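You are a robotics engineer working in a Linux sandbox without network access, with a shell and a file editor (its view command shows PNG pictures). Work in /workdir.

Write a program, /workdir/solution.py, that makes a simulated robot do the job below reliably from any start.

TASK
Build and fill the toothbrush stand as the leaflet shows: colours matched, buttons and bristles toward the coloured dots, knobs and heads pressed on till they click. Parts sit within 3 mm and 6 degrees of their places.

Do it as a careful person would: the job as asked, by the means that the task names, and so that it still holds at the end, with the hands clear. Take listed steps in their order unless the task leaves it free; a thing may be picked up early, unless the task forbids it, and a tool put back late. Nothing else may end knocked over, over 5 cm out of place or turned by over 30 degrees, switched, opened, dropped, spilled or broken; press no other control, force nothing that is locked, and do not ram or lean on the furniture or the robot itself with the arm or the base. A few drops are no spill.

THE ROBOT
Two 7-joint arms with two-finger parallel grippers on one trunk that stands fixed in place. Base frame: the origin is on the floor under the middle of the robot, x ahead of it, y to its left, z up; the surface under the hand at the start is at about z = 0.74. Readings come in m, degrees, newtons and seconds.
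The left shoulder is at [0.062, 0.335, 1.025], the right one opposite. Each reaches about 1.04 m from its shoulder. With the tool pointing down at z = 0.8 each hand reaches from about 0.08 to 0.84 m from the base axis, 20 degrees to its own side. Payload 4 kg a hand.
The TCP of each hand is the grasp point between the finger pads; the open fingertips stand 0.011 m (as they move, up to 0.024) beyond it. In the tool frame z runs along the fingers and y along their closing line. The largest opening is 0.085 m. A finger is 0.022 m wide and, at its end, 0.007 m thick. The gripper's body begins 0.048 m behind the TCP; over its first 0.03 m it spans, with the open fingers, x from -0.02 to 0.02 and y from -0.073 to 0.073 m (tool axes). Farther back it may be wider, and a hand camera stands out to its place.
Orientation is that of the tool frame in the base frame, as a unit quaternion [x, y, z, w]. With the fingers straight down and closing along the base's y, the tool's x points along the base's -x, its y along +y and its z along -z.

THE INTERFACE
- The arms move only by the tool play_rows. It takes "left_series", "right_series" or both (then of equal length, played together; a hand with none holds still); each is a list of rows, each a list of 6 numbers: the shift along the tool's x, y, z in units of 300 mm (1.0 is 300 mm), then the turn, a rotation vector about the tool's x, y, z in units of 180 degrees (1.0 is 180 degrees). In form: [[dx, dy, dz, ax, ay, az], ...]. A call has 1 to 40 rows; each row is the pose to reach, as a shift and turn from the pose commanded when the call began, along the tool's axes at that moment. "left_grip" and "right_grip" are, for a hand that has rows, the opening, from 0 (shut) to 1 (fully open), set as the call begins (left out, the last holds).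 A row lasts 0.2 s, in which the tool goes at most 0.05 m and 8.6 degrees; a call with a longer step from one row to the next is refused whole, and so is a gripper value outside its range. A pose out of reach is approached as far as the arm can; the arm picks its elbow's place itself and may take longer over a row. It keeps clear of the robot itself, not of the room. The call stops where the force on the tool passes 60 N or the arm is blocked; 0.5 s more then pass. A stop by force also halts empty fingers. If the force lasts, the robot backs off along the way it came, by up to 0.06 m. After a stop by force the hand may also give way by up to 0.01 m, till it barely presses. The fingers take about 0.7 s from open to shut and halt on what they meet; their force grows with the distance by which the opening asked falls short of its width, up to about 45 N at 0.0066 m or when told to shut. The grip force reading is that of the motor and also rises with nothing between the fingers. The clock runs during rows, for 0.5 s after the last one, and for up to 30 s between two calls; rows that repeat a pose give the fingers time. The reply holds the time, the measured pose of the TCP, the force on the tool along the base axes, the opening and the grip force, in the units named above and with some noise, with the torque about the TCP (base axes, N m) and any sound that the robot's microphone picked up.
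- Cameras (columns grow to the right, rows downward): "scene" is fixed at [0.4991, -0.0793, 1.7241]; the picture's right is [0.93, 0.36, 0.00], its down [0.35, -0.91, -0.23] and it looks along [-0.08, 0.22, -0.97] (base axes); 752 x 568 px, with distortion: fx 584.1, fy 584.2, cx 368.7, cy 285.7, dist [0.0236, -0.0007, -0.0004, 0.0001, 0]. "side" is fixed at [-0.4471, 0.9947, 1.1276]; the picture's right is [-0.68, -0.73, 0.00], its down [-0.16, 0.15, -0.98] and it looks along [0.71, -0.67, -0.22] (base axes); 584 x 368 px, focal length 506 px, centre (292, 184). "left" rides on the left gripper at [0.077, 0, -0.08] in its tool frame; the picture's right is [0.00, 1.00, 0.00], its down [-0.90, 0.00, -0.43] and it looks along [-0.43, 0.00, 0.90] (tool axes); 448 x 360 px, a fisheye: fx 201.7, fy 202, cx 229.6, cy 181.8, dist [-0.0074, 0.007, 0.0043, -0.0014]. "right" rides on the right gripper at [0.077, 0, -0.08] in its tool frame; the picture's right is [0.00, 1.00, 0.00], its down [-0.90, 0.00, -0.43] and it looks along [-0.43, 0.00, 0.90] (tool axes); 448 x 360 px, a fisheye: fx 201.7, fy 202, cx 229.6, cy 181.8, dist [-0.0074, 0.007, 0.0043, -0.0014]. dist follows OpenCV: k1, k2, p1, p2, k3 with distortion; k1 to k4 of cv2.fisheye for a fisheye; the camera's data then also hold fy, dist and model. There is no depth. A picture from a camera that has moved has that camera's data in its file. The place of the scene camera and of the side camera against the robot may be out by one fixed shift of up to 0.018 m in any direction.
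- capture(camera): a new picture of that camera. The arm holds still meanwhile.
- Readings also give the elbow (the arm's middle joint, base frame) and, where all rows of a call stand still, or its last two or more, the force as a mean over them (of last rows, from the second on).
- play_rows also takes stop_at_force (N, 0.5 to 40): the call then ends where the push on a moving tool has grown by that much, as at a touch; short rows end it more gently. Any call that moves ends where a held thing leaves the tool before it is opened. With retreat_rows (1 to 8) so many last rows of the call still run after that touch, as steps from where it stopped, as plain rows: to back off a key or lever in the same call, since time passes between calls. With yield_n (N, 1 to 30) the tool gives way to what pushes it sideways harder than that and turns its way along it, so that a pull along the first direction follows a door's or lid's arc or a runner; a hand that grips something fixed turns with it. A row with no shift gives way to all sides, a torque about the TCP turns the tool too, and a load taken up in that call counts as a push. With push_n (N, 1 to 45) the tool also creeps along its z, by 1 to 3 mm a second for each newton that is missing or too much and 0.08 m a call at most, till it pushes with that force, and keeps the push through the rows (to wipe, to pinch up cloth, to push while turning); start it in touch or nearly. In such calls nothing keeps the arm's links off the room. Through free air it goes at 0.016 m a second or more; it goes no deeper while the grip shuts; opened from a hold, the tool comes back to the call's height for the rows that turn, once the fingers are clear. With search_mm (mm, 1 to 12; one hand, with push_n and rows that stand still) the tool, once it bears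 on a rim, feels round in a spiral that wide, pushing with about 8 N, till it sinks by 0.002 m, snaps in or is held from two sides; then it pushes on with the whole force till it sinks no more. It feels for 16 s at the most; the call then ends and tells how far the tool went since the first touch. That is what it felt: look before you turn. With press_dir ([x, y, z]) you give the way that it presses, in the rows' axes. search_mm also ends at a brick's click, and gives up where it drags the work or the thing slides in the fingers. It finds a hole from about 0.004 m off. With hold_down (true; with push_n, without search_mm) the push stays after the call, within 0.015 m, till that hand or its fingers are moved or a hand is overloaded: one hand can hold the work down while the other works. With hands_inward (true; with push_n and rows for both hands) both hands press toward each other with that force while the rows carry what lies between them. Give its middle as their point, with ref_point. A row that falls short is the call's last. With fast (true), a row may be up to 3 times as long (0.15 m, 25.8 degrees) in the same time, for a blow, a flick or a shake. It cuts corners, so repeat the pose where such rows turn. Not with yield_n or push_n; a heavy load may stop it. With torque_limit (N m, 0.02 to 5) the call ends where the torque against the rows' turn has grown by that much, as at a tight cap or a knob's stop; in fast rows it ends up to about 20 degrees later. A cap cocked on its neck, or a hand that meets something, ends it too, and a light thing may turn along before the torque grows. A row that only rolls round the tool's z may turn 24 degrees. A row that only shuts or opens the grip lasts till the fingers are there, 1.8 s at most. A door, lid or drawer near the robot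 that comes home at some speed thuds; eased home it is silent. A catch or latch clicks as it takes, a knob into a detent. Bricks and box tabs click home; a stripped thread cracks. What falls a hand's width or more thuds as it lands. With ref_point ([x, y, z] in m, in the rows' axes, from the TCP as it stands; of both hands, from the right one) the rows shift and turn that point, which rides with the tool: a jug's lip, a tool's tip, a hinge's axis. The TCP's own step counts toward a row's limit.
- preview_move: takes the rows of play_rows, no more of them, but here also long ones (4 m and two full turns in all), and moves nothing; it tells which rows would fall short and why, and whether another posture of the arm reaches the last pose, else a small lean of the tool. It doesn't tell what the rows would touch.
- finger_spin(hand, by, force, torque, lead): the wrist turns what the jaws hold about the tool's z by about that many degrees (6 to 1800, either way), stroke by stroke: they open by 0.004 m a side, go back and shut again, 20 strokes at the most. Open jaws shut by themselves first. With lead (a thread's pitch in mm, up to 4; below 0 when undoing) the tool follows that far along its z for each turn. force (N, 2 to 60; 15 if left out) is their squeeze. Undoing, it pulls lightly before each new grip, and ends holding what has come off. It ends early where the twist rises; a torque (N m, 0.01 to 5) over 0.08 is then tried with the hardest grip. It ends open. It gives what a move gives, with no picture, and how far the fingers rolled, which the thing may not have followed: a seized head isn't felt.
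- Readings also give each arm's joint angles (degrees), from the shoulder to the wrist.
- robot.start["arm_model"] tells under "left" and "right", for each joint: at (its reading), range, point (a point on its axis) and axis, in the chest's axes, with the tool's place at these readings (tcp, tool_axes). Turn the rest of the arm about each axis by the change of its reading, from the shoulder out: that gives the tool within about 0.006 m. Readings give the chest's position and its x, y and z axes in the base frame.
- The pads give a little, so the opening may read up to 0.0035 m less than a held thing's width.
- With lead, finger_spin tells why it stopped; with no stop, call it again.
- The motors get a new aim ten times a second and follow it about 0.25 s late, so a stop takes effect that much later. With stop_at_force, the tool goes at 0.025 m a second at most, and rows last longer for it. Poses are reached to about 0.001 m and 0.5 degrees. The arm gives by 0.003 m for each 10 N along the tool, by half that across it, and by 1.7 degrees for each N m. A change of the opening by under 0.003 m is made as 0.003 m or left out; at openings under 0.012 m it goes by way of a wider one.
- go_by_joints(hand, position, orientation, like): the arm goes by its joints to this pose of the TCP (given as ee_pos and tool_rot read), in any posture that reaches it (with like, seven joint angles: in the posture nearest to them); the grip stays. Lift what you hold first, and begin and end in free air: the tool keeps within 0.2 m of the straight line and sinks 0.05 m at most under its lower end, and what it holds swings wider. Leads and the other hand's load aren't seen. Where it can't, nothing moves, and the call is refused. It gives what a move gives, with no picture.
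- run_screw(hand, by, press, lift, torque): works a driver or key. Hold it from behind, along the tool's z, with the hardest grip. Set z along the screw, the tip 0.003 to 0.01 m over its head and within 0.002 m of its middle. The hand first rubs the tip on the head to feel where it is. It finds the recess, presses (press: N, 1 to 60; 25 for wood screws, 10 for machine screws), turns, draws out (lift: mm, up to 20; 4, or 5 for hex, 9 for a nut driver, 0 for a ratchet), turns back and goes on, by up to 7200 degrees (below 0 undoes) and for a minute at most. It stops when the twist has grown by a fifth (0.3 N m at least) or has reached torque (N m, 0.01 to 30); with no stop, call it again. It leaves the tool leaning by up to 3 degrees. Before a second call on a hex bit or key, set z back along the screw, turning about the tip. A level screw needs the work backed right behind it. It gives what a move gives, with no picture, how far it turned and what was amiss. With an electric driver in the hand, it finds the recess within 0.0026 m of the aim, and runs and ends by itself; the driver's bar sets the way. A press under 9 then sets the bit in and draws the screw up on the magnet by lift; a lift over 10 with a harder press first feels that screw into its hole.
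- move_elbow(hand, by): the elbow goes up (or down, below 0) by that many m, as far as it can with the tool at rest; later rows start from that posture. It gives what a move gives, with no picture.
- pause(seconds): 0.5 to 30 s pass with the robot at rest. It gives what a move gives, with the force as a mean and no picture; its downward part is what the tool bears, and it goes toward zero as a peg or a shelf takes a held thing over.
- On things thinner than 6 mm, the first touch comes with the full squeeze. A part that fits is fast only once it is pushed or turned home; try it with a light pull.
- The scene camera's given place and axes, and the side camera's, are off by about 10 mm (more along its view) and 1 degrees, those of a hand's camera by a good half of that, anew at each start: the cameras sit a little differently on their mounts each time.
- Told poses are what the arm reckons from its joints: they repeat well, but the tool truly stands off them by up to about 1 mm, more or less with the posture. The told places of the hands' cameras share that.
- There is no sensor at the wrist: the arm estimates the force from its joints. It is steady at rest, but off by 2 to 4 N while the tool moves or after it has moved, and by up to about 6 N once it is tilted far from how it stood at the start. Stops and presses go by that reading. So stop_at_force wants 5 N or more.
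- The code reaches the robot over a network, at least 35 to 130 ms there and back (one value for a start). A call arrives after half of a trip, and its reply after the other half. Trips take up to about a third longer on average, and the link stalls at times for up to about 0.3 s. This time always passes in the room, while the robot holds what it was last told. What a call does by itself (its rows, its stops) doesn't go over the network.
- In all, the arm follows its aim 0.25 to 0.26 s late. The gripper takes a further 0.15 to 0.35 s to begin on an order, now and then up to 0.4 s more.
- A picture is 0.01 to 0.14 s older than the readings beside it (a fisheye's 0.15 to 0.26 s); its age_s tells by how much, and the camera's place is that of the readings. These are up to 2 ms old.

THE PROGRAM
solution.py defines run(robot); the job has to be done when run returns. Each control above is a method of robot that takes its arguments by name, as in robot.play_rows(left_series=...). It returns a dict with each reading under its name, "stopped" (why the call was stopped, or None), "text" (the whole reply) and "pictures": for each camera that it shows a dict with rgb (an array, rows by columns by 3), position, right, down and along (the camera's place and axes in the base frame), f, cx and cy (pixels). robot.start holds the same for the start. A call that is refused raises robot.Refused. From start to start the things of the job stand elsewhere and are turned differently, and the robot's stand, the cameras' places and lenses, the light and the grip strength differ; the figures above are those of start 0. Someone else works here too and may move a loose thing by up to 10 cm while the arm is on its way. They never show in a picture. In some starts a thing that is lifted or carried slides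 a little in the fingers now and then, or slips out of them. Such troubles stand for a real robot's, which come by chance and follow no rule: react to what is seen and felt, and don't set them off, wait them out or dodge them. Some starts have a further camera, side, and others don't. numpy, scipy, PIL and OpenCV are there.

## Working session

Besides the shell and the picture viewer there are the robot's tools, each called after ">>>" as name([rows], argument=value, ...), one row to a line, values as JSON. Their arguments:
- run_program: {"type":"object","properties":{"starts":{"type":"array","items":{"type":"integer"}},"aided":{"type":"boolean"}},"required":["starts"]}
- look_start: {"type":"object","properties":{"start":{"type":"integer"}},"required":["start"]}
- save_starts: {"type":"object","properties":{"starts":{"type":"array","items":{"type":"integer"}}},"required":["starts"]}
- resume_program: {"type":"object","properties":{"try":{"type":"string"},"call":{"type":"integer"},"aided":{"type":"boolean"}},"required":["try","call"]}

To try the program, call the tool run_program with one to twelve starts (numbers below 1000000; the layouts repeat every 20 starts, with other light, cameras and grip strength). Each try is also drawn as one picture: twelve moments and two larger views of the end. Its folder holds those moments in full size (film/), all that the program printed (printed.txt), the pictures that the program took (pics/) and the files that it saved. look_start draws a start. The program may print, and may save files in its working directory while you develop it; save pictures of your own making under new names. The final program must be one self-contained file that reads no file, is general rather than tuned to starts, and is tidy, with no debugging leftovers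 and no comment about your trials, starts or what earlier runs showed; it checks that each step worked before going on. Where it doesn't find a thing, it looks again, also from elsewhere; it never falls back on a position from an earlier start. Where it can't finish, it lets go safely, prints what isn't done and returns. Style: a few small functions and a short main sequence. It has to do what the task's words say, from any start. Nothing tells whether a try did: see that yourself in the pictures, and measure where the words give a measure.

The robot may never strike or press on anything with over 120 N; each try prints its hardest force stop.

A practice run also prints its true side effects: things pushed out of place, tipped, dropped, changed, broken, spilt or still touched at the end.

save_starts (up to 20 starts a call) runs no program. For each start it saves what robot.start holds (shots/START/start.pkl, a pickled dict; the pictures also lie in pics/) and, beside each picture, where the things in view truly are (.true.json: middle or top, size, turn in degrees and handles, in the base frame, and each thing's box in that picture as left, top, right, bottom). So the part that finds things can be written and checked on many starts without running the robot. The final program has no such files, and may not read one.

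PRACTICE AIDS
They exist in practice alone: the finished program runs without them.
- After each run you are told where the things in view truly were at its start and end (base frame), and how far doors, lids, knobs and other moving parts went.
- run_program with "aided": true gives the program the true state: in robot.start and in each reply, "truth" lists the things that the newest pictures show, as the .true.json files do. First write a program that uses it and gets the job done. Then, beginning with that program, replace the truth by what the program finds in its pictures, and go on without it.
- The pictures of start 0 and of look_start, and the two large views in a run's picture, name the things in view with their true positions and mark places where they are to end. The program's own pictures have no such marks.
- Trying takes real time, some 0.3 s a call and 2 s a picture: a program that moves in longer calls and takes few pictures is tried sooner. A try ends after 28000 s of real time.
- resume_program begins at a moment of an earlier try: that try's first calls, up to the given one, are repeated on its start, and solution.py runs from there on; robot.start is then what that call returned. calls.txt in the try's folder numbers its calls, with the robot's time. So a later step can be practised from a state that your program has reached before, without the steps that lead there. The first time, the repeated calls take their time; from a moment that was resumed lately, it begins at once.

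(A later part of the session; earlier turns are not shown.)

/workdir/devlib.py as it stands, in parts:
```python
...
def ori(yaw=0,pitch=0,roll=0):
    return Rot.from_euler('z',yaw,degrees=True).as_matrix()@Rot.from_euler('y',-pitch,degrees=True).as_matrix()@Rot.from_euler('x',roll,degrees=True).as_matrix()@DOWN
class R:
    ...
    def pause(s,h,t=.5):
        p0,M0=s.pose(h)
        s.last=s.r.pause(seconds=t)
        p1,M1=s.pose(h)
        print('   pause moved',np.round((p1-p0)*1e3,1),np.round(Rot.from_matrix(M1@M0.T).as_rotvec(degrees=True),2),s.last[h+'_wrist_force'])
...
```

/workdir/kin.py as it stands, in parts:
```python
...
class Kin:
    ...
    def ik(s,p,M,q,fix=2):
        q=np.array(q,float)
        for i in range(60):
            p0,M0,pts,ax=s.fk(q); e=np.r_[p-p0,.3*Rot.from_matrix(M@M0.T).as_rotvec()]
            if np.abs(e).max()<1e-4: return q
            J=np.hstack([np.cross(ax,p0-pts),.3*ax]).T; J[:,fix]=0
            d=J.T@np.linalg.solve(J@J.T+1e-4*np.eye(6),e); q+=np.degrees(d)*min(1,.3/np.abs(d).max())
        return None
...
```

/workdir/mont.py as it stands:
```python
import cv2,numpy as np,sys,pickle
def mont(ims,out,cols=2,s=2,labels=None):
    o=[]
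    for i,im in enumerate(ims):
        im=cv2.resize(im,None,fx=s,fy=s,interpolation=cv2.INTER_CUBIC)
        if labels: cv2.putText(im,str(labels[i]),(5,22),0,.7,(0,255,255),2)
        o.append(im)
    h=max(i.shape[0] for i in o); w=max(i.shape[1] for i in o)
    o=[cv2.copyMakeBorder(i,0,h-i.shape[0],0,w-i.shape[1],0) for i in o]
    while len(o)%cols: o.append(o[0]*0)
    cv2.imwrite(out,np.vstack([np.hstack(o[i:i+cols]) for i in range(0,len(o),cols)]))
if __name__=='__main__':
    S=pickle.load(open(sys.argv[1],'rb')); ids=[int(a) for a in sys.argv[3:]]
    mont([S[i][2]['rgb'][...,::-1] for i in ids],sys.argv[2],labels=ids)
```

View /workdir/v/a.png

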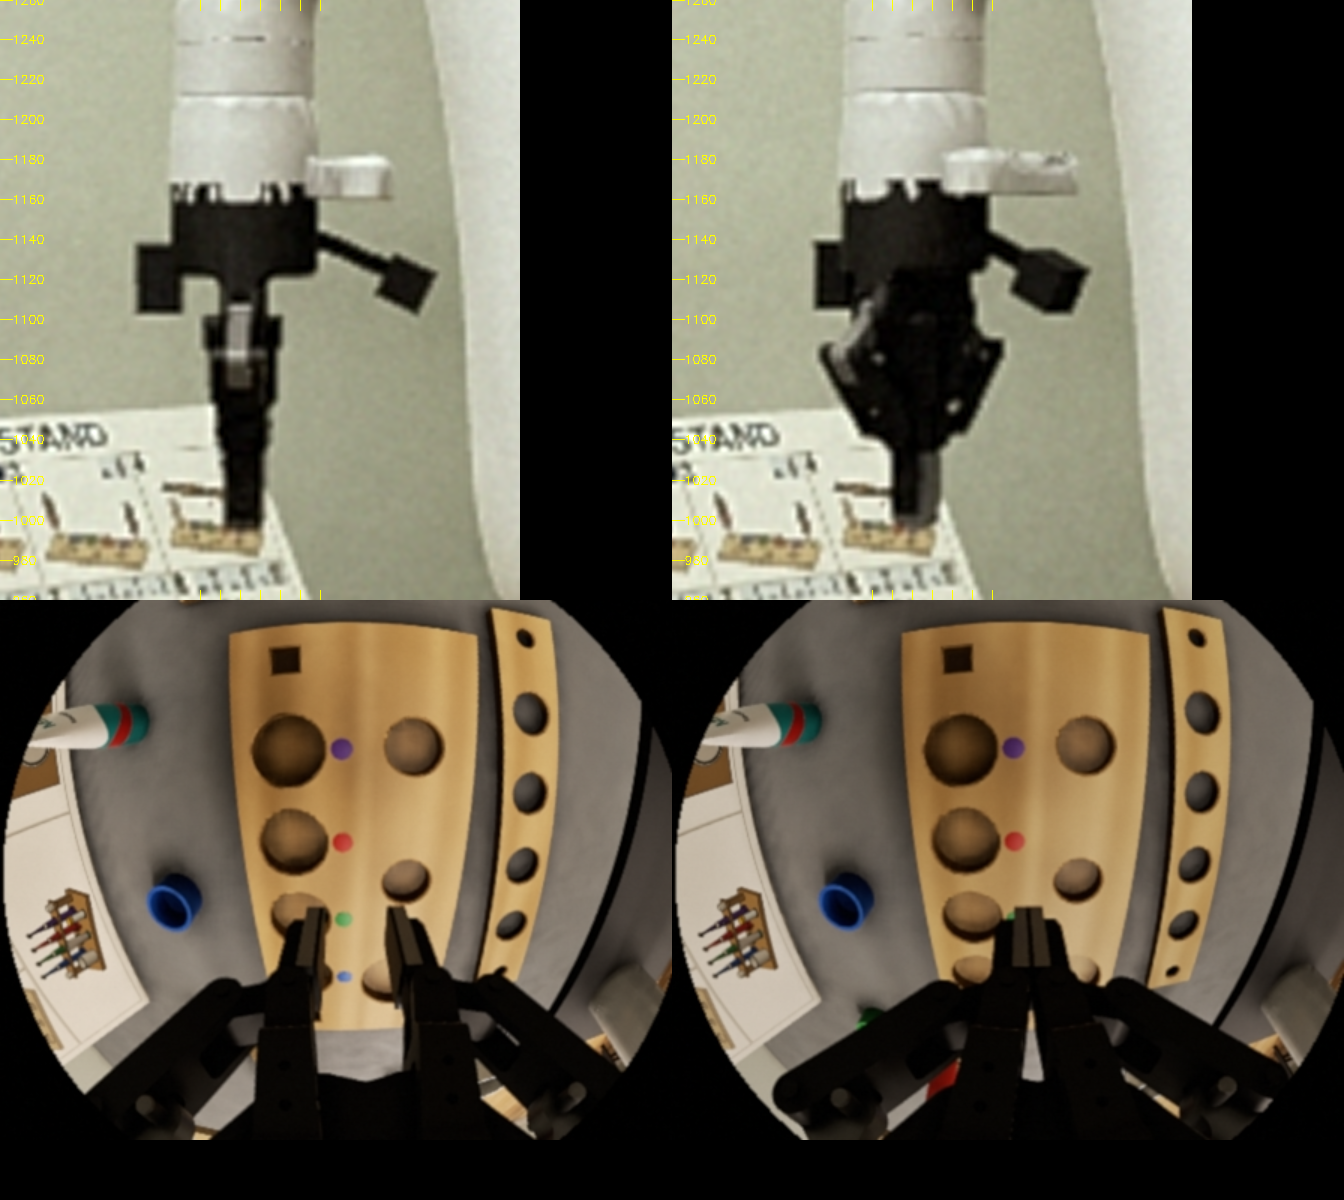

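```bash
cd /workdir; cat > mech.py <<'E'
import numpy as np,pickle
from scipy.spatial.transform import Rotation as Rot
from devlib import ori
from kin import Kin
np.set_printoptions(suppress=True,precision=4,linewidth=200)
SH=[]
class Arm:
    def __init__(s,robot,h):
        s.r=robot;s.h=h;s.sg=1 if h=='left' else -1;s.last=robot.start;s.kin=Kin(robot.start,h);s.yaw=0;s.tilt=0;s.sync()
    def meas(s): return np.array(s.last[s.h+'_ee_pos']),Rot.from_quat(s.last[s.h+'_tool_rot']).as_matrix()
    def sync(s): s.p,s.M=s.meas(); s.n=0
    def log(s,tag):
        p,M=s.meas(); l=s.last;h=s.h
        extra=[x for x in l['text'].split('\n') if not x.startswith(('left_','right_','chest','clock')) and 'joints allow' not in x]
        print(f"{l['clock']:.0f} {h[0]} {tag} p={p} e={((p-s.p)*1e3).round(1)} F={l[h+'_wrist_force']} w={l[h+'_width']} g={l[h+'_grasp_force']} q3,4,7={np.array(l[h+'_joint angles'])[[2,3,6]]}",extra or '')
    def home(s,p,yaw):
        M=ori(yaw); q=s.kin.ik(np.array(p),M,[0,30,0,90,0,60,180-abs(yaw)])
        s.last=s.r.go_by_joints(hand=s.h,position=list(p),orientation=list(Rot.from_matrix(M).as_quat()),like=list(q))
        s.p=np.array(p,float);s.M=M;s.yaw=yaw;s.tilt=0;s.n=3;s.log('home')
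    def go(s,p,yaw=None,tilt=None,step=.04,hold=0,grip=None,free=True,tag='go',**kw):
        yaw=s.yaw if yaw is None else yaw; tilt=s.tilt if tilt is None else tilt; p=np.array(p,float)
        n=int(max(1,np.ceil(np.linalg.norm(p-s.p)/step),np.ceil(np.hypot(yaw-s.yaw,tilt-s.tilt)/7.5)))
        rows=[]
        for f in np.arange(1,n+1)/n:
            M=ori(s.yaw+f*(yaw-s.yaw),s.tilt+f*(tilt-s.tilt))
            rows.append([*(s.M.T@(p-s.p)*f/.3),*(Rot.from_matrix(s.M.T@M).as_rotvec()/np.pi)])
        rows+=rows[-1:]*hold
        if grip is not None: kw[s.h+'_grip']=min(1,grip/.085)
        s.last=s.r.play_rows(**{s.h+'_series':rows},**kw)
        s.p=p;s.M=M;s.yaw=yaw;s.tilt=tilt;s.log(tag)
        if s.last['stopped'] or 'push_n' in kw or 'yield_n' in kw: s.sync()
        elif free:
            s.n+=1;g=max(.15,1/s.n); pm,Mm=s.meas(); s.p=s.p+g*(pm-s.p); s.M=Rot.from_rotvec(g*Rot.from_matrix(Mm@s.M.T).as_rotvec()).as_matrix()@s.M
    def grip(s,w): s.go(s.p,grip=w,free=False,tag='grip%.3f'%w)
    def up(s,z,**k): s.go([*s.p[:2],z],**k)
    def cap(s,tag=''):
        s.last=s.r.pause(seconds=.5)
        r=s.r.capture(camera=s.h); SH.append((s.h,dict(s.last),dict(r['pictures'][s.h]),tag)); print('cap',len(SH)-1,tag)
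def save(): pickle.dump(SH,open('shots.pkl','wb'))
E
cat > solution.py <<'E'
import sys; sys.path.insert(0,'/workdir')
from mech import *
def run(robot):
    L=Arm(robot,'left');R=Arm(robot,'right')
    L.home([.42,.3,1.08],60);R.home([.42,-.3,1.08],-60)
    ST={'purple':0,'red':1,'green':2,'blue':3}
    def st(a,i,dx=.028): return np.array([.4259+dx,.0714+.052*i]) if a is L else np.array([.4256+dx,.0705+.052*i])
    a=L
    for c,xy,off in (('blue',[.549,.169],0),('green',[.572,.322],.001),('red',[.274,.52],.002),('purple',[.354,.447],.003)):
        xy=np.array(xy)+[.0003,.0006]; y=90 if c!='green' else 170
        a.go([*xy,.97],y,grip=.06); a.up(.81); a.cap('over cup'); a.go([*xy,.7765]); a.cap('at cup'); a.grip(0); a.up(.80); a.cap('held cup'); a.up(.97)
        t=st(a,ST[c]); a.go([*t,.97],90); a.go([*t,.80]); a.cap('cup over pocket')
        a.go([*(t+[0,off]),.778],stop_at_force=8,step=.004,free=False,tag='INSERT off %g'%off)
        if a.meas()[0][2]>.788:
            a.go(a.p,hold=3,push_n=12,search_mm=5,tag='SEARCH')
        a.cap('cup in'); a.grip(.05); a.up(.82); a.cap('cup done'); a.up(.97)
    for a,xy,i in ((L,[.4053,-.0584],3+49.5/52),(R,[.405,-.121],-49.5/52)):
        y=90*a.sg
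        a.go([*xy,.97],y,grip=.045); a.up(.885); a.cap('over post'); a.go([*xy,.82]); a.cap('at post'); a.grip(0); a.up(.87); a.cap('held post'); a.up(.97)
        t=st(a,i); a.go([*t,.97]); a.go([*t,.845]); a.cap('post over socket')
        a.go([*t,.81],stop_at_force=8,step=.004,free=False,tag='INSERT')
        if a.meas()[0][2]>.83:
            a.go(a.p,hold=3,push_n=12,search_mm=5,tag='SEARCH')
        a.cap('post in'); a.grip(.045); a.up(.89); a.cap('post done'); a.go([.42,.3*a.sg,1.0])
    save()
E
```

```text
(no output)
```

>>> run_program(starts=[0])

```text
start 0: the program ran to its end; ended at 189 s after 150 calls; force stops 0; side effects: none; picture: runs/007_start0/film.png
truly, at the start (base frame, m): square post middle [0.405, -0.059, 0.796], turned -90.0 degrees; square post middle [0.405, -0.121, 0.796], turned -90.0 degrees; brush rail middle [0.301, 0.118, 0.745], turned -85.0 degrees; blue drip cup middle [0.549, 0.169, 0.751], turned 57.0 degrees; blue toothbrush handle middle [0.5, 0.413, 0.824], turned -78.0 degrees; green drip cup middle [0.572, 0.322, 0.751], turned -92.0 degrees; green toothbrush handle middle [0.5, 0.529, 0.824], turned -115.0 degrees; red drip cup middle [0.274, 0.52, 0.751], turned -83.0 degrees; red toothbrush handle middle [0.5, 0.355, 0.824], turned -60.0 degrees; purple drip cup middle [0.354, 0.447, 0.751], turned 120.0 degrees; purple toothbrush handle middle [0.5, 0.471, 0.824], turned -98.0 degrees; rinsing beaker middle [0.289, 0.356, 0.776], turned 15.0 degrees; mint toothpaste middle [0.564, 0.04, 0.795], turned -20.0 degrees; sand timer middle [0.289, -0.158, 0.78], turned 139.0 degrees; post knob middle [0.567, -0.126, 0.75], turned -75.0 degrees; post knob middle [0.293, -0.093, 0.75],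 turned 110.0 degrees
truly, at the end (base frame, m): square post middle [0.454, 0.279, 0.8], turned -90.0 degrees; square post middle [0.454, 0.022, 0.8], turned -90.0 degrees; brush rail middle [0.301, 0.118, 0.745], turned -85.0 degrees; blue drip cup middle [0.454, 0.228, 0.759], turned 57.0 degrees; blue toothbrush handle middle [0.5, 0.413, 0.824], turned -78.0 degrees; green drip cup middle [0.454, 0.177, 0.759], turned -171.0 degrees; green toothbrush handle middle [0.5, 0.529, 0.824], turned -115.0 degrees; red drip cup middle [0.454, 0.124, 0.759], turned -82.0 degrees; red toothbrush handle middle [0.5, 0.355, 0.824], turned -60.0 degrees; purple drip cup middle [0.454, 0.073, 0.759], turned 121.0 degrees; purple toothbrush handle middle [0.5, 0.471, 0.824], turned -98.0 degrees; rinsing beaker middle [0.289, 0.356, 0.776], turned 15.0 degrees; mint toothpaste middle [0.564, 0.04, 0.795], turned -20.0 degrees; sand timer middle [0.289, -0.158, 0.78], turned 139.0 degrees; post knob middle [0.567, -0.126, 0.75], turned -75.0 degrees; post knob middle [0.293, -0.093, 0.75], turned 110.0 degrees
ool changed by as much as was asked; the commanded pose now lies on the row's line, as far along as the tool got"]
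158 l SEARCH p=[0.4537 0.279  0.824 ] e=[ -0.7   1.2 -10.1] F=[0.2, 0.5, 1.8] w=0.022 g=44.8 q3,4,7=[ -4.5 113.7  80.1] ['the left tool went since the first touch: [-0.001, 0.0011, -0.0101]', 'stopped in row 4 (left hand): it sank and bears again, or is held from two sides; the commanded pose is now the measured one']
cap 28 post in
160 l grip0.045 p=[0.4537 0.2789 0.824 ] e=[ 0.  -0.1  0. ] F=[-0.6, -0.3, 1.3] w=0.0448 g=0.1 q3,4,7=[ -4.1 113.5  79.5] 
162 l go p=[0.4537 0.279  0.8891] e=[ 0.   0.  -0.9] F=[0.0, 2.2, 1.7] w=0.0448 g=0.1 q3,4,7=[ -5.3 109.2  80.1] 
cap 29 post done
164 l go p=[0.4197 0.2996 1.0005] e=[-0.3 -0.4  0.5] F=[1.3, 0.8, -1.3] w=0.0448 g=0.0 q3,4,7=[ -6.  104.   84.2] 
166 r go p=[ 0.404  -0.1213  0.9702] e=[-1.  -0.3  0.2] F=[0.2, -0.1, -0.4] w=0.0452 g=0.0 q3,4,7=[ -3.4 100.7  57.5] 
167 r go p=[ 0.4052 -0.1221  0.8847] e=[ 0.4 -1.  -0.3] F=[1.0, 1.2, -0.4] w=0.0452 g=0.1 q3,4,7=[ -3.6 108.7  56.8] 
cap 30 over post
170 r go p=[ 0.4057 -0.1215  0.82  ] e=[ 0.7 -0.5  0. ] F=[0.5, -1.3, -1.5] w=0.0452 g=0.0 q3,4,7=[ -2.  112.7  56.8] 
cap 31 at post
172 r grip0.000 p=[ 0.4056 -0.1216  0.8205] e=[ 0.5 -0.5  0.5] F=[1.0, 0.0, -0.4] w=0.022 g=44.3 q3,4,7=[ -2.6 112.9  57.5] 
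173 r go p=[ 0.4055 -0.1216  0.8705] e=[ 0.4 -0.5  0.5] F=[0.3, -1.4, -2.0] w=0.022 g=44.1 q3,4,7=[ -3.3 109.8  57.6] 
cap 32 held post
175 r go p=[ 0.4049 -0.1214  0.9705] e=[-0.3 -0.2  0.5] F=[-0.4, -0.7, -2.1] w=0.022 g=44.7 q3,4,7=[ -4.3 100.4  57.5] 
177 r go p=[0.4533 0.0212 0.9698] e=[-0.3  0.2 -0.2] F=[-0.6, -1.2, 0.2] w=0.022 g=45.1 q3,4,7=[-3.8 75.4 46.7] 
178 r go p=[0.4538 0.0212 0.8451] e=[0.2 0.2 0.1] F=[-1.1, 1.6, -0.6] w=0.022 g=44.9 q3,4,7=[-4.1 85.9 45.7] 
cap 33 post over socket
182 r INSERT p=[0.454  0.0215 0.8245] e=[ 0.4  0.5 14.5] F=[-2.1, -0.4, -1.2] w=0.022 g=44.9 q3,4,7=[-2.9 87.2 46.4] ["stopped in row 8 (right hand): the force on the tool changed by as much as was asked; the commanded pose now lies on the row's line, as far along as the tool got"]
cap 34 post in
184 r grip0.045 p=[0.4535 0.0206 0.8245] e=[-0.5 -0.9  0. ] F=[-2.9, -0.6, -0.8] w=0.0448 g=0.2 q3,4,7=[-3.1 86.7 46.6] 
185 r go p=[0.4541 0.0208 0.8902] e=[ 0.1 -0.7  0.2] F=[1.4, -0.6, -0.3] w=0.0448 g=0.1 q3,4,7=[-3.6 82.4 46.3] 
cap 35 post done
189 r go p=[ 0.4217 -0.2986  1.0005] e=[1.7 1.4 0.5] F=[-0.5, 1.2, -2.6] w=0.0448 g=0.1 q3,4,7=[ -0.1 103.7  85.4]
```

```bash
cd /workdir; grep -E 'INSERT|SEARCH|grip|home' runs/007_start0/printed.txt | cut -c1-500; tail -3 runs/007_start0/calls.txt
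```

```text
14 l home p=[0.4198 0.3003 1.0802] e=[-0.2  0.3  0.2] F=[-0.3, 1.3, 0.0] w=0.0853 g=0.1 q3,4,7=[  2.4  92.7 116.2] 
16 r home p=[ 0.4195 -0.3009  1.0807] e=[-0.5 -0.9  0.7] F=[1.1, -0.7, -2.5] w=0.0853 g=0.0 q3,4,7=[  3.4  93.  116. ] 
24 l grip0.000 p=[0.5492 0.1699 0.7769] e=[-0.1  0.2  0.3] F=[-1.4, 2.0, 1.0] w=0.0372 g=43.9 q3,4,7=[ 1.2 91.4 72.6] 
35 l INSERT off 0 p=[0.4545 0.2275 0.7955] e=[ 0.6  0.1 17.5] F=[-0.5, 1.0, 2.1] w=0.0372 g=43.7 q3,4,7=[  1.1 112.9  76.2] ["stopped in row 4 (left hand): the force on the tool changed by as much as was asked; the commanded pose now lies on the row's line, as far along as the tool got"]
38 l SEARCH p=[0.4541 0.2288 0.7849] e=[ -0.4   1.3 -10.6] F=[-0.5, 0.6, 3.1] w=0.0372 g=43.9 q3,4,7=[  0.3 113.3  76.8] ['the left tool went since the first touch: [-0.0002, 0.0002, -0.01]', 'stopped in row 4 (left hand): it sank and bears again, or is held from two sides; the commanded pose is now the measured one']
40 l grip0.050 p=[0.4541 0.2287 0.7849] e=[ 0.  -0.1  0. ] F=[0.0, 1.0, 1.8] w=0.0504 g=0.1 q3,4,7=[  0.6 113.8  76.4] 
54 l grip0.000 p=[0.5732 0.3225 0.7774] e=[ 0.7 -0.   0.8] F=[-0.3, 0.1, 0.4] w=0.0376 g=44.4 q3,4,7=[15.6 92.5 22.9] 
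65 l INSERT off 0.001 p=[0.4542 0.1755 0.7953] e=[ 0.3 -0.9 17.3] F=[0.7, 0.2, 0.6] w=0.0376 g=44.0 q3,4,7=[ -0.7 109.9  68.3] ["stopped in row 4 (left hand): the force on the tool changed by as much as was asked; the commanded pose now lies on the row's line, as far along as the tool got"]
68 l SEARCH p=[0.454  0.1754 0.7852] e=[ -0.2  -0.1 -10.1] F=[1.3, 0.2, 3.9] w=0.0376 g=44.1 q3,4,7=[ -0.8 110.3  68. ] ['the left tool went since the first touch: [0.0, 0.0002, -0.0098]', 'stopped in row 4 (left hand): it sank and bears again, or is held from two sides; the commanded pose is now the measured one']
71 l grip0.050 p=[0.4542 0.1753 0.7852] e=[ 0.2 -0.1  0. ] F=[1.8, 0.6, 3.3] w=0.0504 g=0.2 q3,4,7=[ -0.8 110.3  68. ] 
85 l grip0.000 p=[0.2743 0.5209 0.7766] e=[-0.   0.2  0.1] F=[0.1, 1.5, 1.3] w=0.0376 g=44.3 q3,4,7=[ 11.2 136.2 153.7] 
97 l INSERT off 0.002 p=[0.4536 0.1246 0.7939] e=[-0.3 -0.8 15.9] F=[-1.5, 1.5, -2.0] w=0.0376 g=44.2 q3,4,7=[ -4.4 105.6  58.5] ["stopped in row 4 (left hand): the force on the tool changed by as much as was asked; the commanded pose now lies on the row's line, as far along as the tool got"]
99 l SEARCH p=[0.4535 0.1245 0.7843] e=[-0.1 -0.1 -9.6] F=[0.5, 1.3, 2.8] w=0.0376 g=44.5 q3,4,7=[ -4.2 105.9  58.1] ['the left tool went since the first touch: [-0.0003, -0.0001, -0.0097]', 'stopped in row 4 (left hand): it sank and bears again, or is held from two sides; the commanded pose is now the measured one']
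102 l grip0.050 p=[0.4538 0.1245 0.7843] e=[0.3 0.  0. ] F=[0.6, 0.9, 2.4] w=0.0504 g=0.2 q3,4,7=[ -4.2 105.9  58.1] 
115 l grip0.000 p=[0.3534 0.4475 0.7768] e=[-0.7 -0.1  0.2] F=[-0.4, 2.0, 2.1] w=0.0376 g=44.9 q3,4,7=[  4.5 130.6 120. ] 
128 l INSERT off 0.003 p=[0.4538 0.0735 0.7847] e=[-0.1 -0.9  6.7] F=[1.8, 1.0, 2.0] w=0.0376 g=44.7 q3,4,7=[ -6.  100.5  51.4] ["stopped in row 6 (left hand): the force on the tool changed by as much as was asked; the commanded pose now lies on the row's line, as far along as the tool got"]
130 l grip0.050 p=[0.454  0.0735 0.7847] e=[0.2 0.  0. ] F=[0.3, 1.7, 1.1] w=0.0504 g=0.1 q3,4,7=[ -6.1 100.7  51.3] 
142 l grip0.000 p=[ 0.4053 -0.0582  0.8198] e=[ 0.   0.2 -0.2] F=[-1.1, 2.0, 1.0] w=0.022 g=45.2 q3,4,7=[-8.2 88.6 36.1] 
152 l INSERT p=[0.4544 0.2778 0.8341] e=[ 0.5  0.9 24.1] F=[-0.9, 3.7, 2.2] w=0.022 g=44.7 q3,4,7=[ -3.7 113.   79.2] ["stopped in row 5 (left hand): the force on the tool changed by as much as was asked; the commanded pose now lies on the row's line, as far along as the tool got"]
158 l SEARCH p=[0.4537 0.279  0.824 ] e=[ -0.7   1.2 -10.1] F=[0.2, 0.5, 1.8] w=0.022 g=44.8 q3,4,7=[ -4.5 113.7  80.1] ['the left tool went since the first touch: [-0.001, 0.0011, -0.0101]', 'stopped in row 4 (left hand): it sank and bears again, or is held from two sides; the commanded pose is now the measured one']
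160 l grip0.045 p=[0.4537 0.2789 0.824 ] e=[ 0.  -0.1  0. ] F=[-0.6, -0.3, 1.3] w=0.0448 g=0.1 q3,4,7=[ -4.1 113.5  79.5] 
172 r grip0.000 p=[ 0.4056 -0.1216  0.8205] e=[ 0.5 -0.5  0.5] F=[1.0, 0.0, -0.4] w=0.022 g=44.3 q3,4,7=[ -2.6 112.9  57.5] 
182 r INSERT p=[0.454  0.0215 0.8245] e=[ 0.4  0.5 14.5] F=[-2.1, -0.4, -1.2] w=0.022 g=44.9 q3,4,7=[-2.9 87.2 46.4] ["stopped in row 8 (right hand): the force on the tool changed by as much as was asked; the commanded pose now lies on the row's line, as far along as the tool got"]
184 r grip0.045 p=[0.4535 0.0206 0.8245] e=[-0.5 -0.9  0. ] F=[-2.9, -0.6, -0.8] w=0.0448 g=0.2 q3,4,7=[-3.1 86.7 46.6] 
148 186.2 s pause
149 186.2 s capture
150 189.4 s play_rows
```

```bash
cd /workdir; sed -i "s/s.kin=Kin(robot.start,h)/s.kin=Kin(pickle.load(open('\/workdir\/shots\/0\/start.pkl','rb')),h)/" mech.py; cat > solution.py <<'E'
import sys; sys.path.insert(0,'/workdir')
from mech import *
def run(robot):
    print(robot.start.keys())
    L=Arm(robot,'left');R=Arm(robot,'right'); L.yaw=90;R.yaw=-90
    ST={'purple':0,'red':1,'green':2,'blue':3}
    def st(a,i,dx=.028): return np.array([.4259+dx,.0724+.052*i]) if a is L else np.array([.4256+dx,.0710+.052*i])
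    a=L; xy=[.3013,.1184]
    a.go([*xy,.95],95,grip=.07); a.up(.85); a.cap('over rail'); a.up(.766); a.cap('at rail'); a.grip(0); a.up(.82); a.cap('held rail'); a.up(.92)
    t=st(a,1.5); a.go([*t,.92],90); a.up(.885); a.cap('rail over pegs')
    a.go([*t,.845],stop_at_force=8,step=.004,free=False,tag='INSERT')
    a.cap('rail touch')
    if a.meas()[0][2]>.86:
        a.go(a.p,hold=3,push_n=12,search_mm=5,tag='SEARCH')
    a.cap('rail in'); a.grip(.06); a.up(.93); a.cap('rail done'); a.go([.42,.4,1.02])
    for a,xy,i in ((R,[.567,-.1265],-50/52),(L,[.2933,-.0926],3+50/52)):
        y=90*a.sg if a is L else -180
        a.go([*xy,.97],y,grip=.045); a.up(.87); a.cap('over knob'); a.go([*xy,.771]); a.cap('at knob'); a.grip(0); a.up(.87); a.cap('held knob'); a.up(.97)
        t=st(a,i); a.go([*t,.97],90*a.sg); a.go([*t,.895]); a.cap('knob over peg')
        a.go([*t,.86],stop_at_force=8,step=.004,free=False,tag='INSERT')
        a.cap('knob touch')
        a.go(a.p,hold=3,push_n=15,search_mm=5,tag='SEARCH')
        a.go(a.p,hold=8,push_n=30,tag='PUSH')
        a.go(a.p,hold=8,push_n=45,tag='PUSH')
        a.cap('knob in'); a.grip(.045); a.up(.92); a.cap('knob done'); a.go([.42,.4*a.sg,1.02])
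    a=L
    for c,xy,yaw,rel in (('red',[.5,.355],30,0),('blue',[.5,.413],12,30),('purple',[.5,.471],-8,45),('green',[.5,.529],-25,60)):
        xy=np.array(xy)+[.0003,.0004]
        a.go([*xy,1.02],yaw+rel,grip=.04); a.up(.945); a.cap('over handle'); a.go([*xy,.875]); a.cap('at handle'); a.grip(0); a.up(.92); a.cap('held handle'); a.up(1.05)
        t=st(a,ST[c]); a.go([t[0],.35,1.05],rel);a.go([*t,1.05]); a.go([*t,.98]); a.cap('handle over hole')
        a.go([*t,.87],stop_at_force=8,step=.004,free=False,tag='INSERT')
        for k in range(2):
          if a.meas()[0][2]>.886:
            a.go(a.p,hold=3,push_n=12,search_mm=5,tag='SEARCH')
        a.cap('handle in'); a.grip(.04); a.up(.96); a.cap('handle done'); a.up(1.02)
    a.go([.42,.4,1.05],60)
    save()
E
```

```text
(no output)
```

>>> resume_program(try="007_start0", call=150)

```text
start 0: the program ran to its end; ended at 443 s after 185 calls; force stops 0; side effects: none; picture: runs/008_start0/film.png
truly, at the start (base frame, m): square post middle [0.405, -0.059, 0.796], turned -90.0 degrees; square post middle [0.405, -0.121, 0.796], turned -90.0 degrees; brush rail middle [0.301, 0.118, 0.745], turned -85.0 degrees; blue drip cup middle [0.549, 0.169, 0.751], turned 57.0 degrees; blue toothbrush handle middle [0.5, 0.413, 0.824], turned -78.0 degrees; green drip cup middle [0.572, 0.322, 0.751], turned -92.0 degrees; green toothbrush handle middle [0.5, 0.529, 0.824], turned -115.0 degrees; red drip cup middle [0.274, 0.52, 0.751], turned -83.0 degrees; red toothbrush handle middle [0.5, 0.355, 0.824], turned -60.0 degrees; purple drip cup middle [0.354, 0.447, 0.751], turned 120.0 degrees; purple toothbrush handle middle [0.5, 0.471, 0.824], turned -98.0 degrees; rinsing beaker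 middle [0.289, 0.356, 0.776], turned 15.0 degrees; mint toothpaste middle [0.564, 0.04, 0.795], turned -20.0 degrees; sand timer middle [0.289, -0.158, 0.78], turned 139.0 degrees; post knob middle [0.567, -0.126, 0.75], turned -75.0 degrees; post knob middle [0.293, -0.093, 0.75], turned 110.0 degrees
truly, at the end (base frame, m): brush rail middle [0.454, 0.15, 0.835], turned -90.0 degrees; blue drip cup middle [0.454, 0.229, 0.759], turned 57.0 degrees; blue toothbrush handle middle [0.453, 0.229, 0.831], turned -91.0 degrees; green drip cup middle [0.455, 0.176, 0.759], turned -171.0 degrees; green toothbrush handle middle [0.454, 0.175, 0.831], turned -90.0 degrees; red drip cup middle [0.453, 0.125, 0.759], turned -83.0 degrees; red toothbrush handle middle [0.453, 0.125, 0.831], turned -90.0 degrees; purple drip cup middle [0.454, 0.073, 0.759], turned 121.0 degrees; purple toothbrush handle middle [0.455, 0.073, 0.831], turned -90.0 degrees; rinsing beaker middle [0.289, 0.356, 0.776], turned 15.0 degrees; mint toothpaste middle [0.564, 0.04, 0.795], turned -20.0 degrees; sand timer middle [0.289, -0.158, 0.78], turned 139.0 degrees; post knob middle [0.454, 0.022, 0.852], turned 14.0 degrees; post knob middle [0.454, 0.278, 0.851], turned 105.0 degrees; blue brush head middle [0.503, -0.1, 0.785], turned -105.0 degrees; green brush head middle [0.503, -0.149, 0.785], turned -70.0 degrees
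, 0.7, 2.2] w=0.0248 g=45.0 q3,4,7=[-32.7  94.7  82. ] ["stopped in row 27 (left hand): the force on the tool changed by as much as was asked; the commanded pose now lies on the row's line, as far along as the tool got"]
cap 37 handle in
406 l grip0.040 p=[0.4542 0.0733 0.8836] e=[0. 0. 0.] F=[0.4, 0.5, 1.6] w=0.0396 g=0.1 q3,4,7=[-32.7  94.6  82. ] 
407 l go p=[0.4536 0.0736 0.9601] e=[-0.6  0.3  0.1] F=[0.1, -0.4, 1.4] w=0.0396 g=0.1 q3,4,7=[-35.5  88.   85.4] 
cap 38 handle done
409 l go p=[0.4535 0.0726 1.0198] e=[-0.1 -1.  -0.2] F=[1.8, 0.5, -0.8] w=0.0396 g=0.1 q3,4,7=[-36.8  81.   87.8] 
413 l go p=[0.5014 0.5285 1.0189] e=[ 1.1 -0.9 -1.1] F=[1.0, 0.4, 0.4] w=0.0396 g=0.0 q3,4,7=[-32.1  77.9 157. ] 
414 l go p=[0.5012 0.5294 0.9445] e=[ 0.5  0.3 -0.5] F=[0.6, -0.4, 1.7] w=0.0396 g=0.1 q3,4,7=[-30.8  86.6 154.9] 
cap 39 over handle
417 l go p=[0.5012 0.5295 0.8748] e=[ 0.9  0.1 -0.2] F=[-0.1, 3.5, 0.2] w=0.0396 g=0.1 q3,4,7=[-28.8  92.4 152.2] 
cap 40 at handle
419 l grip0.000 p=[0.5008 0.5298 0.875 ] e=[0.3 0.4 0. ] F=[-0.5, 3.7, 0.4] w=0.0248 g=44.9 q3,4,7=[-28.8  92.5 152.2] 
420 l go p=[0.501  0.5296 0.9202] e=[0.5 0.2 0.2] F=[0.4, 2.1, -1.7] w=0.0248 g=44.5 q3,4,7=[-30.3  89.1 153.4] 
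cap 41 held handle
423 l go p=[0.5004 0.5294 1.0487] e=[-0.2 -0.  -1.3] F=[-0.8, -0.1, -0.1] w=0.0248 g=44.9 q3,4,7=[-32.7  74.  157.3] 
425 l go p=[0.4538 0.35   1.0488] e=[-0.1  0.  -1.2] F=[0.7, 4.2, -2.9] w=0.0248 g=44.7 q3,4,7=[-32.5  91.3 114.6] 
426 l go p=[0.4547 0.1767 1.0483] e=[ 0.8  0.3 -1.7] F=[1.0, 1.8, 0.4] w=0.0248 g=44.8 q3,4,7=[-36.5  86.   87.3] 
428 l go p=[0.4546 0.1766 0.9798] e=[ 0.7  0.2 -0.2] F=[0.4, 1.0, 1.2] w=0.0248 g=45.1 q3,4,7=[-35.4  94.9  85. ] 
cap 42 handle over hole
435 l INSERT p=[0.4541 0.1762 0.8829] e=[ 0.2 -0.2 12.9] F=[1.2, 0.7, 1.2] w=0.0248 g=44.3 q3,4,7=[-31.8 104.2  79.9] ["stopped in row 27 (left hand): the force on the tool changed by as much as was asked; the commanded pose now lies on the row's line, as far along as the tool got"]
cap 43 handle in
438 l grip0.040 p=[0.4542 0.1762 0.8829] e=[0.1 0.  0. ] F=[1.4, 0.4, 0.1] w=0.0396 g=0.0 q3,4,7=[-31.8 104.2  79.9] 
439 l go p=[0.4537 0.1762 0.9597] e=[-0.4  0.  -0.3] F=[-0.6, 0.0, 1.0] w=0.0396 g=0.0 q3,4,7=[-34.8  97.3  83.7] 
cap 44 handle done
441 l go p=[0.4545 0.1762 1.02  ] e=[0.8 0.  0. ] F=[0.1, 0.2, -1.1] w=0.0396 g=0.0 q3,4,7=[-36.   89.7  86.5] 
443 l go p=[0.4208 0.4    1.0503] e=[0.8 0.  0.3] F=[0.5, -0.1, -0.7] w=0.0396 g=0.0 q3,4,7=[-28.9  95.3 125.5]
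```

```bash
cd /workdir; d=$(ls -d runs/* | tail -1); echo $d; grep -E 'INSERT|SEARCH|grip0.000|PUSH|\] \[' $d/printed.txt | sed "s/the commanded pose [^\"']*//" | cut -c1-400; tail -1 $d/calls.txt
```

```text
runs/008_start0
197 l grip0.000 p=[0.3003 0.1174 0.7665] e=[-0.2 -0.5  0.5] F=[0.8, 1.6, 0.7] w=0.044 g=44.4 q3,4,7=[ -8.9 130.1  26.8] 
207 l INSERT p=[0.4536 0.1497 0.8567] e=[-0.3 -0.7 11.7] F=[0.7, 1.4, 1.8] w=0.044 g=44.4 q3,4,7=[-14.  104.6  56.2] ["stopped in row 10 (left hand): the force on the tool changed by as much as was asked; 's line, as far along as the tool got"]
225 r grip0.000 p=[ 0.5676 -0.1265  0.7712] e=[0.3 0.  0.3] F=[0.2, -0.7, -0.9] w=0.0256 g=45.1 q3,4,7=[ 11.4  84.5 -12.6] 
237 r INSERT p=[0.4538 0.0224 0.8732] e=[ 0.2  1.4 13.2] F=[-0.8, 0.0, 2.4] w=0.0256 g=45.2 q3,4,7=[-8.6 83.5 43. ] ["stopped in row 8 (right hand): the force on the tool changed by as much as was asked; 's line, as far along as the tool got"]
255 r SEARCH p=[0.4497 0.0238 0.8735] e=[-4.1  1.4  0.3] F=[1.5, -3.0, 8.5] w=0.0256 g=44.4 q3,4,7=[-9.3 84.6 42.1] ['the right tool went since the first touch: [-0.0045, 0.0019, 0.0006]']
257 r PUSH p=[0.4529 0.0247 0.87  ] e=[ 3.2  0.9 -3.5] F=[3.4, -7.4, 29.1] w=0.0256 g=45.2 q3,4,7=[-9.2 84.3 42. ] ['heard: snap']
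260 r PUSH p=[0.4537 0.0257 0.8634] e=[ 0.8  1.  -6.6] F=[1.0, -7.2, 45.7] w=0.0252 g=44.5 q3,4,7=[-9.4 83.9 42.5] 
264 r go p=[0.4473 0.0253 0.8913] e=[ -6.4  -0.4 -28.7] F=[0.6, -1.6, 0.9] w=0.0452 g=0.2 q3,4,7=[-10.3  81.5  42.4] ['stopped in row 2 (right hand): the held thing left the tool; ']
279 l grip0.000 p=[ 0.2927 -0.0924  0.7707] e=[-0.5  0.1 -0.1] F=[0.1, 2.2, 1.8] w=0.0256 g=44.7 q3,4,7=[-20.7  97.9   9.2] 
292 l INSERT p=[0.454  0.2786 0.8722] e=[ 0.1  0.2 12.2] F=[-0.1, 1.9, 2.6] w=0.0256 g=44.9 q3,4,7=[-18.7 110.1  71.4] ["stopped in row 8 (left hand): the force on the tool changed by as much as was asked; 's line, as far along as the tool got"]
310 l SEARCH p=[0.4491 0.278  0.8725] e=[-4.9 -0.6  0.3] F=[2.6, -1.7, 8.1] w=0.0256 g=45.2 q3,4,7=[-18.9 111.5  70.8] ['the left tool went since the first touch: [-0.0056, -0.0006, 0.0001]', 'heard: pop']
312 l PUSH p=[0.453  0.2781 0.8698] e=[ 3.9  0.1 -2.7] F=[0.0, 1.3, 29.8] w=0.0256 g=44.8 q3,4,7=[-18.7 110.9  70.5] ['heard: snap']
315 l PUSH p=[0.4533 0.2779 0.8637] e=[ 0.3 -0.2 -6.1] F=[0.0, 2.4, 45.1] w=0.0252 g=44.9 q3,4,7=[-18.8 110.8  70.8] 
319 l go p=[0.4479 0.2788 0.8958] e=[ -5.4   0.9 -24.2] F=[-0.5, 0.8, -0.8] w=0.0428 g=0.1 q3,4,7=[-20.4 108.4  72.3] ['stopped in row 2 (left hand): the held thing left the tool; ']
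331 l grip0.000 p=[0.5    0.3556 0.8757] e=[-0.3  0.3  0.6] F=[-2.9, 2.8, 2.5] w=0.0248 g=45.3 q3,4,7=[-26.9 101.5 137.1] 
346 l INSERT p=[0.4538 0.1251 0.8837] e=[-0.1  0.7 13.7] F=[-1.1, -0.4, -0.5] w=0.0248 g=44.7 q3,4,7=[-37.1 100.2 130.1] ["stopped in row 27 (left hand): the force on the tool changed by as much as was asked; 's line, as far along as the tool got"]
361 l grip0.000 p=[0.5011 0.4135 0.8754] e=[0.5 0.3 0.3] F=[-0.5, 0.8, 0.6] w=0.0248 g=45.2 q3,4,7=[-25.5  99.7 133.4] 
375 l INSERT p=[0.4536 0.2286 0.8833] e=[-0.3  0.2 13.3] F=[0.6, 0.5, 0.8] w=0.0248 g=44.4 q3,4,7=[-32.9 107.5 116.7] ["stopped in row 27 (left hand): the force on the tool changed by as much as was asked; 's line, as far along as the tool got"]
388 l grip0.000 p=[0.4993 0.4714 0.8753] e=[-0.9  0.   0.3] F=[1.4, 0.4, -0.1] w=0.0248 g=44.8 q3,4,7=[-26.6  97.5 144.6] 
403 l INSERT p=[0.4542 0.0733 0.8836] e=[ 0.3  0.9 13.6] F=[0.4, 0.7, 2.2] w=0.0248 g=45.0 q3,4,7=[-32.7  94.7  82. ] ["stopped in row 27 (left hand): the force on the tool changed by as much as was asked; 's line, as far along as the tool got"]
419 l grip0.000 p=[0.5008 0.5298 0.875 ] e=[0.3 0.4 0. ] F=[-0.5, 3.7, 0.4] w=0.0248 g=44.9 q3,4,7=[-28.8  92.5 152.2] 
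435 l INSERT p=[0.4541 0.1762 0.8829] e=[ 0.2 -0.2 12.9] F=[1.2, 0.7, 1.2] w=0.0248 g=44.3 q3,4,7=[-31.8 104.2  79.9] ["stopped in row 27 (left hand): the force on the tool changed by as much as was asked; 's line, as far along as the tool got"]
335 442.9 s play_rows
```

```bash
cd /workdir; d=runs/008_start0; sed -n '1p;36,48p;58,72p' $d/printed.txt | cut -c1-260; python3 mont.py $d/shots.pkl v/a.png 3 8 10 11 21 23;  python3 mont.py runs/007_start0/shots.pkl v/b.png 2 3 26 27
```

```text
dict_keys(['stopped', 'text', 'clock', 'left_ee_pos', 'left_tool_rot', 'left_wrist_force', 'left_wrist_torque', 'left_width', 'left_grasp_force', 'left_joint angles', 'left_elbow', 'right_ee_pos', 'right_tool_rot', 'right_wrist_force', 'right_wrist_torque', 'r
257 r PUSH p=[0.4529 0.0247 0.87  ] e=[ 3.2  0.9 -3.5] F=[3.4, -7.4, 29.1] w=0.0256 g=45.2 q3,4,7=[-9.2 84.3 42. ] ['heard: snap']
260 r PUSH p=[0.4537 0.0257 0.8634] e=[ 0.8  1.  -6.6] F=[1.0, -7.2, 45.7] w=0.0252 g=44.5 q3,4,7=[-9.4 83.9 42.5] 
cap 12 knob in
263 r grip0.045 p=[0.4537 0.0251 0.8569] e=[ 0.  -0.6 -6.5] F=[1.6, -7.6, 34.0] w=0.0516 g=17.2 q3,4,7=[-9.5 84.3 42.2] 
264 r go p=[0.4473 0.0253 0.8913] e=[ -6.4  -0.4 -28.7] F=[0.6, -1.6, 0.9] w=0.0452 g=0.2 q3,4,7=[-10.3  81.5  42.4] ['stopped in row 2 (right hand): the held thing left the tool; the commanded pose is now the measured one']
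cap 13 knob done
268 r go p=[ 0.4186 -0.4005  1.0204] e=[-1.4 -0.5  0.4] F=[0.4, -1.2, -1.6] w=0.0452 g=0.1 q3,4,7=[ -2.4 100.7 100.9] 
272 l go p=[ 0.2937 -0.0926  0.9702] e=[0.4 0.  0.2] F=[0.6, 2.8, -1.1] w=0.0452 g=0.1 q3,4,7=[-27.8  84.   16.7] 
274 l go p=[ 0.2924 -0.0929  0.8694] e=[-1.  -0.3 -0.6] F=[0.4, 2.0, 1.4] w=0.0452 g=0.0 q3,4,7=[-25.2  93.3  13.1] 
cap 14 over knob
277 l go p=[ 0.2929 -0.0923  0.7698] e=[-0.4  0.3 -1.2] F=[0.4, 1.7, 1.6] w=0.0452 g=0.0 q3,4,7=[-20.7  97.9   9.3] 
cap 15 at knob
279 l grip0.000 p=[ 0.2927 -0.0924  0.7707] e=[-0.5  0.1 -0.1] F=[0.1, 2.2, 1.8] w=0.0256 g=44.7 q3,4,7=[-20.7  97.9   9.2] 
312 l PUSH p=[0.453  0.2781 0.8698] e=[ 3.9  0.1 -2.7] F=[0.0, 1.3, 29.8] w=0.0256 g=44.8 q3,4,7=[-18.7 110.9  70.5] ['heard: snap']
315 l PUSH p=[0.4533 0.2779 0.8637] e=[ 0.3 -0.2 -6.1] F=[0.0, 2.4, 45.1] w=0.0252 g=44.9 q3,4,7=[-18.8 110.8  70.8] 
cap 19 knob in
318 l grip0.045 p=[0.4536 0.2782 0.8575] e=[ 0.3  0.3 -6.2] F=[0.3, 4.5, 32.0] w=0.0508 g=14.2 q3,4,7=[-18.6 111.2  70.3] 
319 l go p=[0.4479 0.2788 0.8958] e=[ -5.4   0.9 -24.2] F=[-0.5, 0.8, -0.8] w=0.0428 g=0.1 q3,4,7=[-20.4 108.4  72.3] ['stopped in row 2 (left hand): the held thing left the tool; the commanded pose is now the measured one']
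cap 20 knob done
323 l go p=[0.4204 0.3997 1.0194] e=[ 0.4 -0.3 -0.6] F=[0.1, 1.2, 0.0] w=0.0456 g=0.1 q3,4,7=[-18.6  99.9  96.9] 
326 l go p=[0.4994 0.3547 1.0202] e=[-0.9 -0.7  0.2] F=[-1.6, 1.7, 1.6] w=0.0408 g=0.0 q3,4,7=[-30.1  87.  142.6] 
327 l go p=[0.4994 0.3547 0.9454] e=[-0.5 -0.3  0.4] F=[-0.2, -1.6, 1.1] w=0.0408 g=0.2 q3,4,7=[-28.9  95.7 140. ] 
cap 21 over handle
329 l go p=[0.5002 0.3552 0.8755] e=[-0.1 -0.2  0.5] F=[-2.3, 1.7, 2.5] w=0.0408 g=0.1 q3,4,7=[-26.9 101.5 137.2] 
cap 22 at handle
331 l grip0.000 p=[0.5    0.3556 0.8757] e=[-0.3  0.3  0.6] F=[-2.9, 2.8, 2.5] w=0.0248 g=45.3 q3,4,7=[-26.9 101.5 137.1] 
332 l go p=[0.5003 0.3554 0.9207] e=[0.  0.  0.7] F=[-1.2, 3.1, -2.7] w=0.0248 g=44.7 q3,4,7=[-28.7  97.7 138.8] 
cap 23 held handle
```

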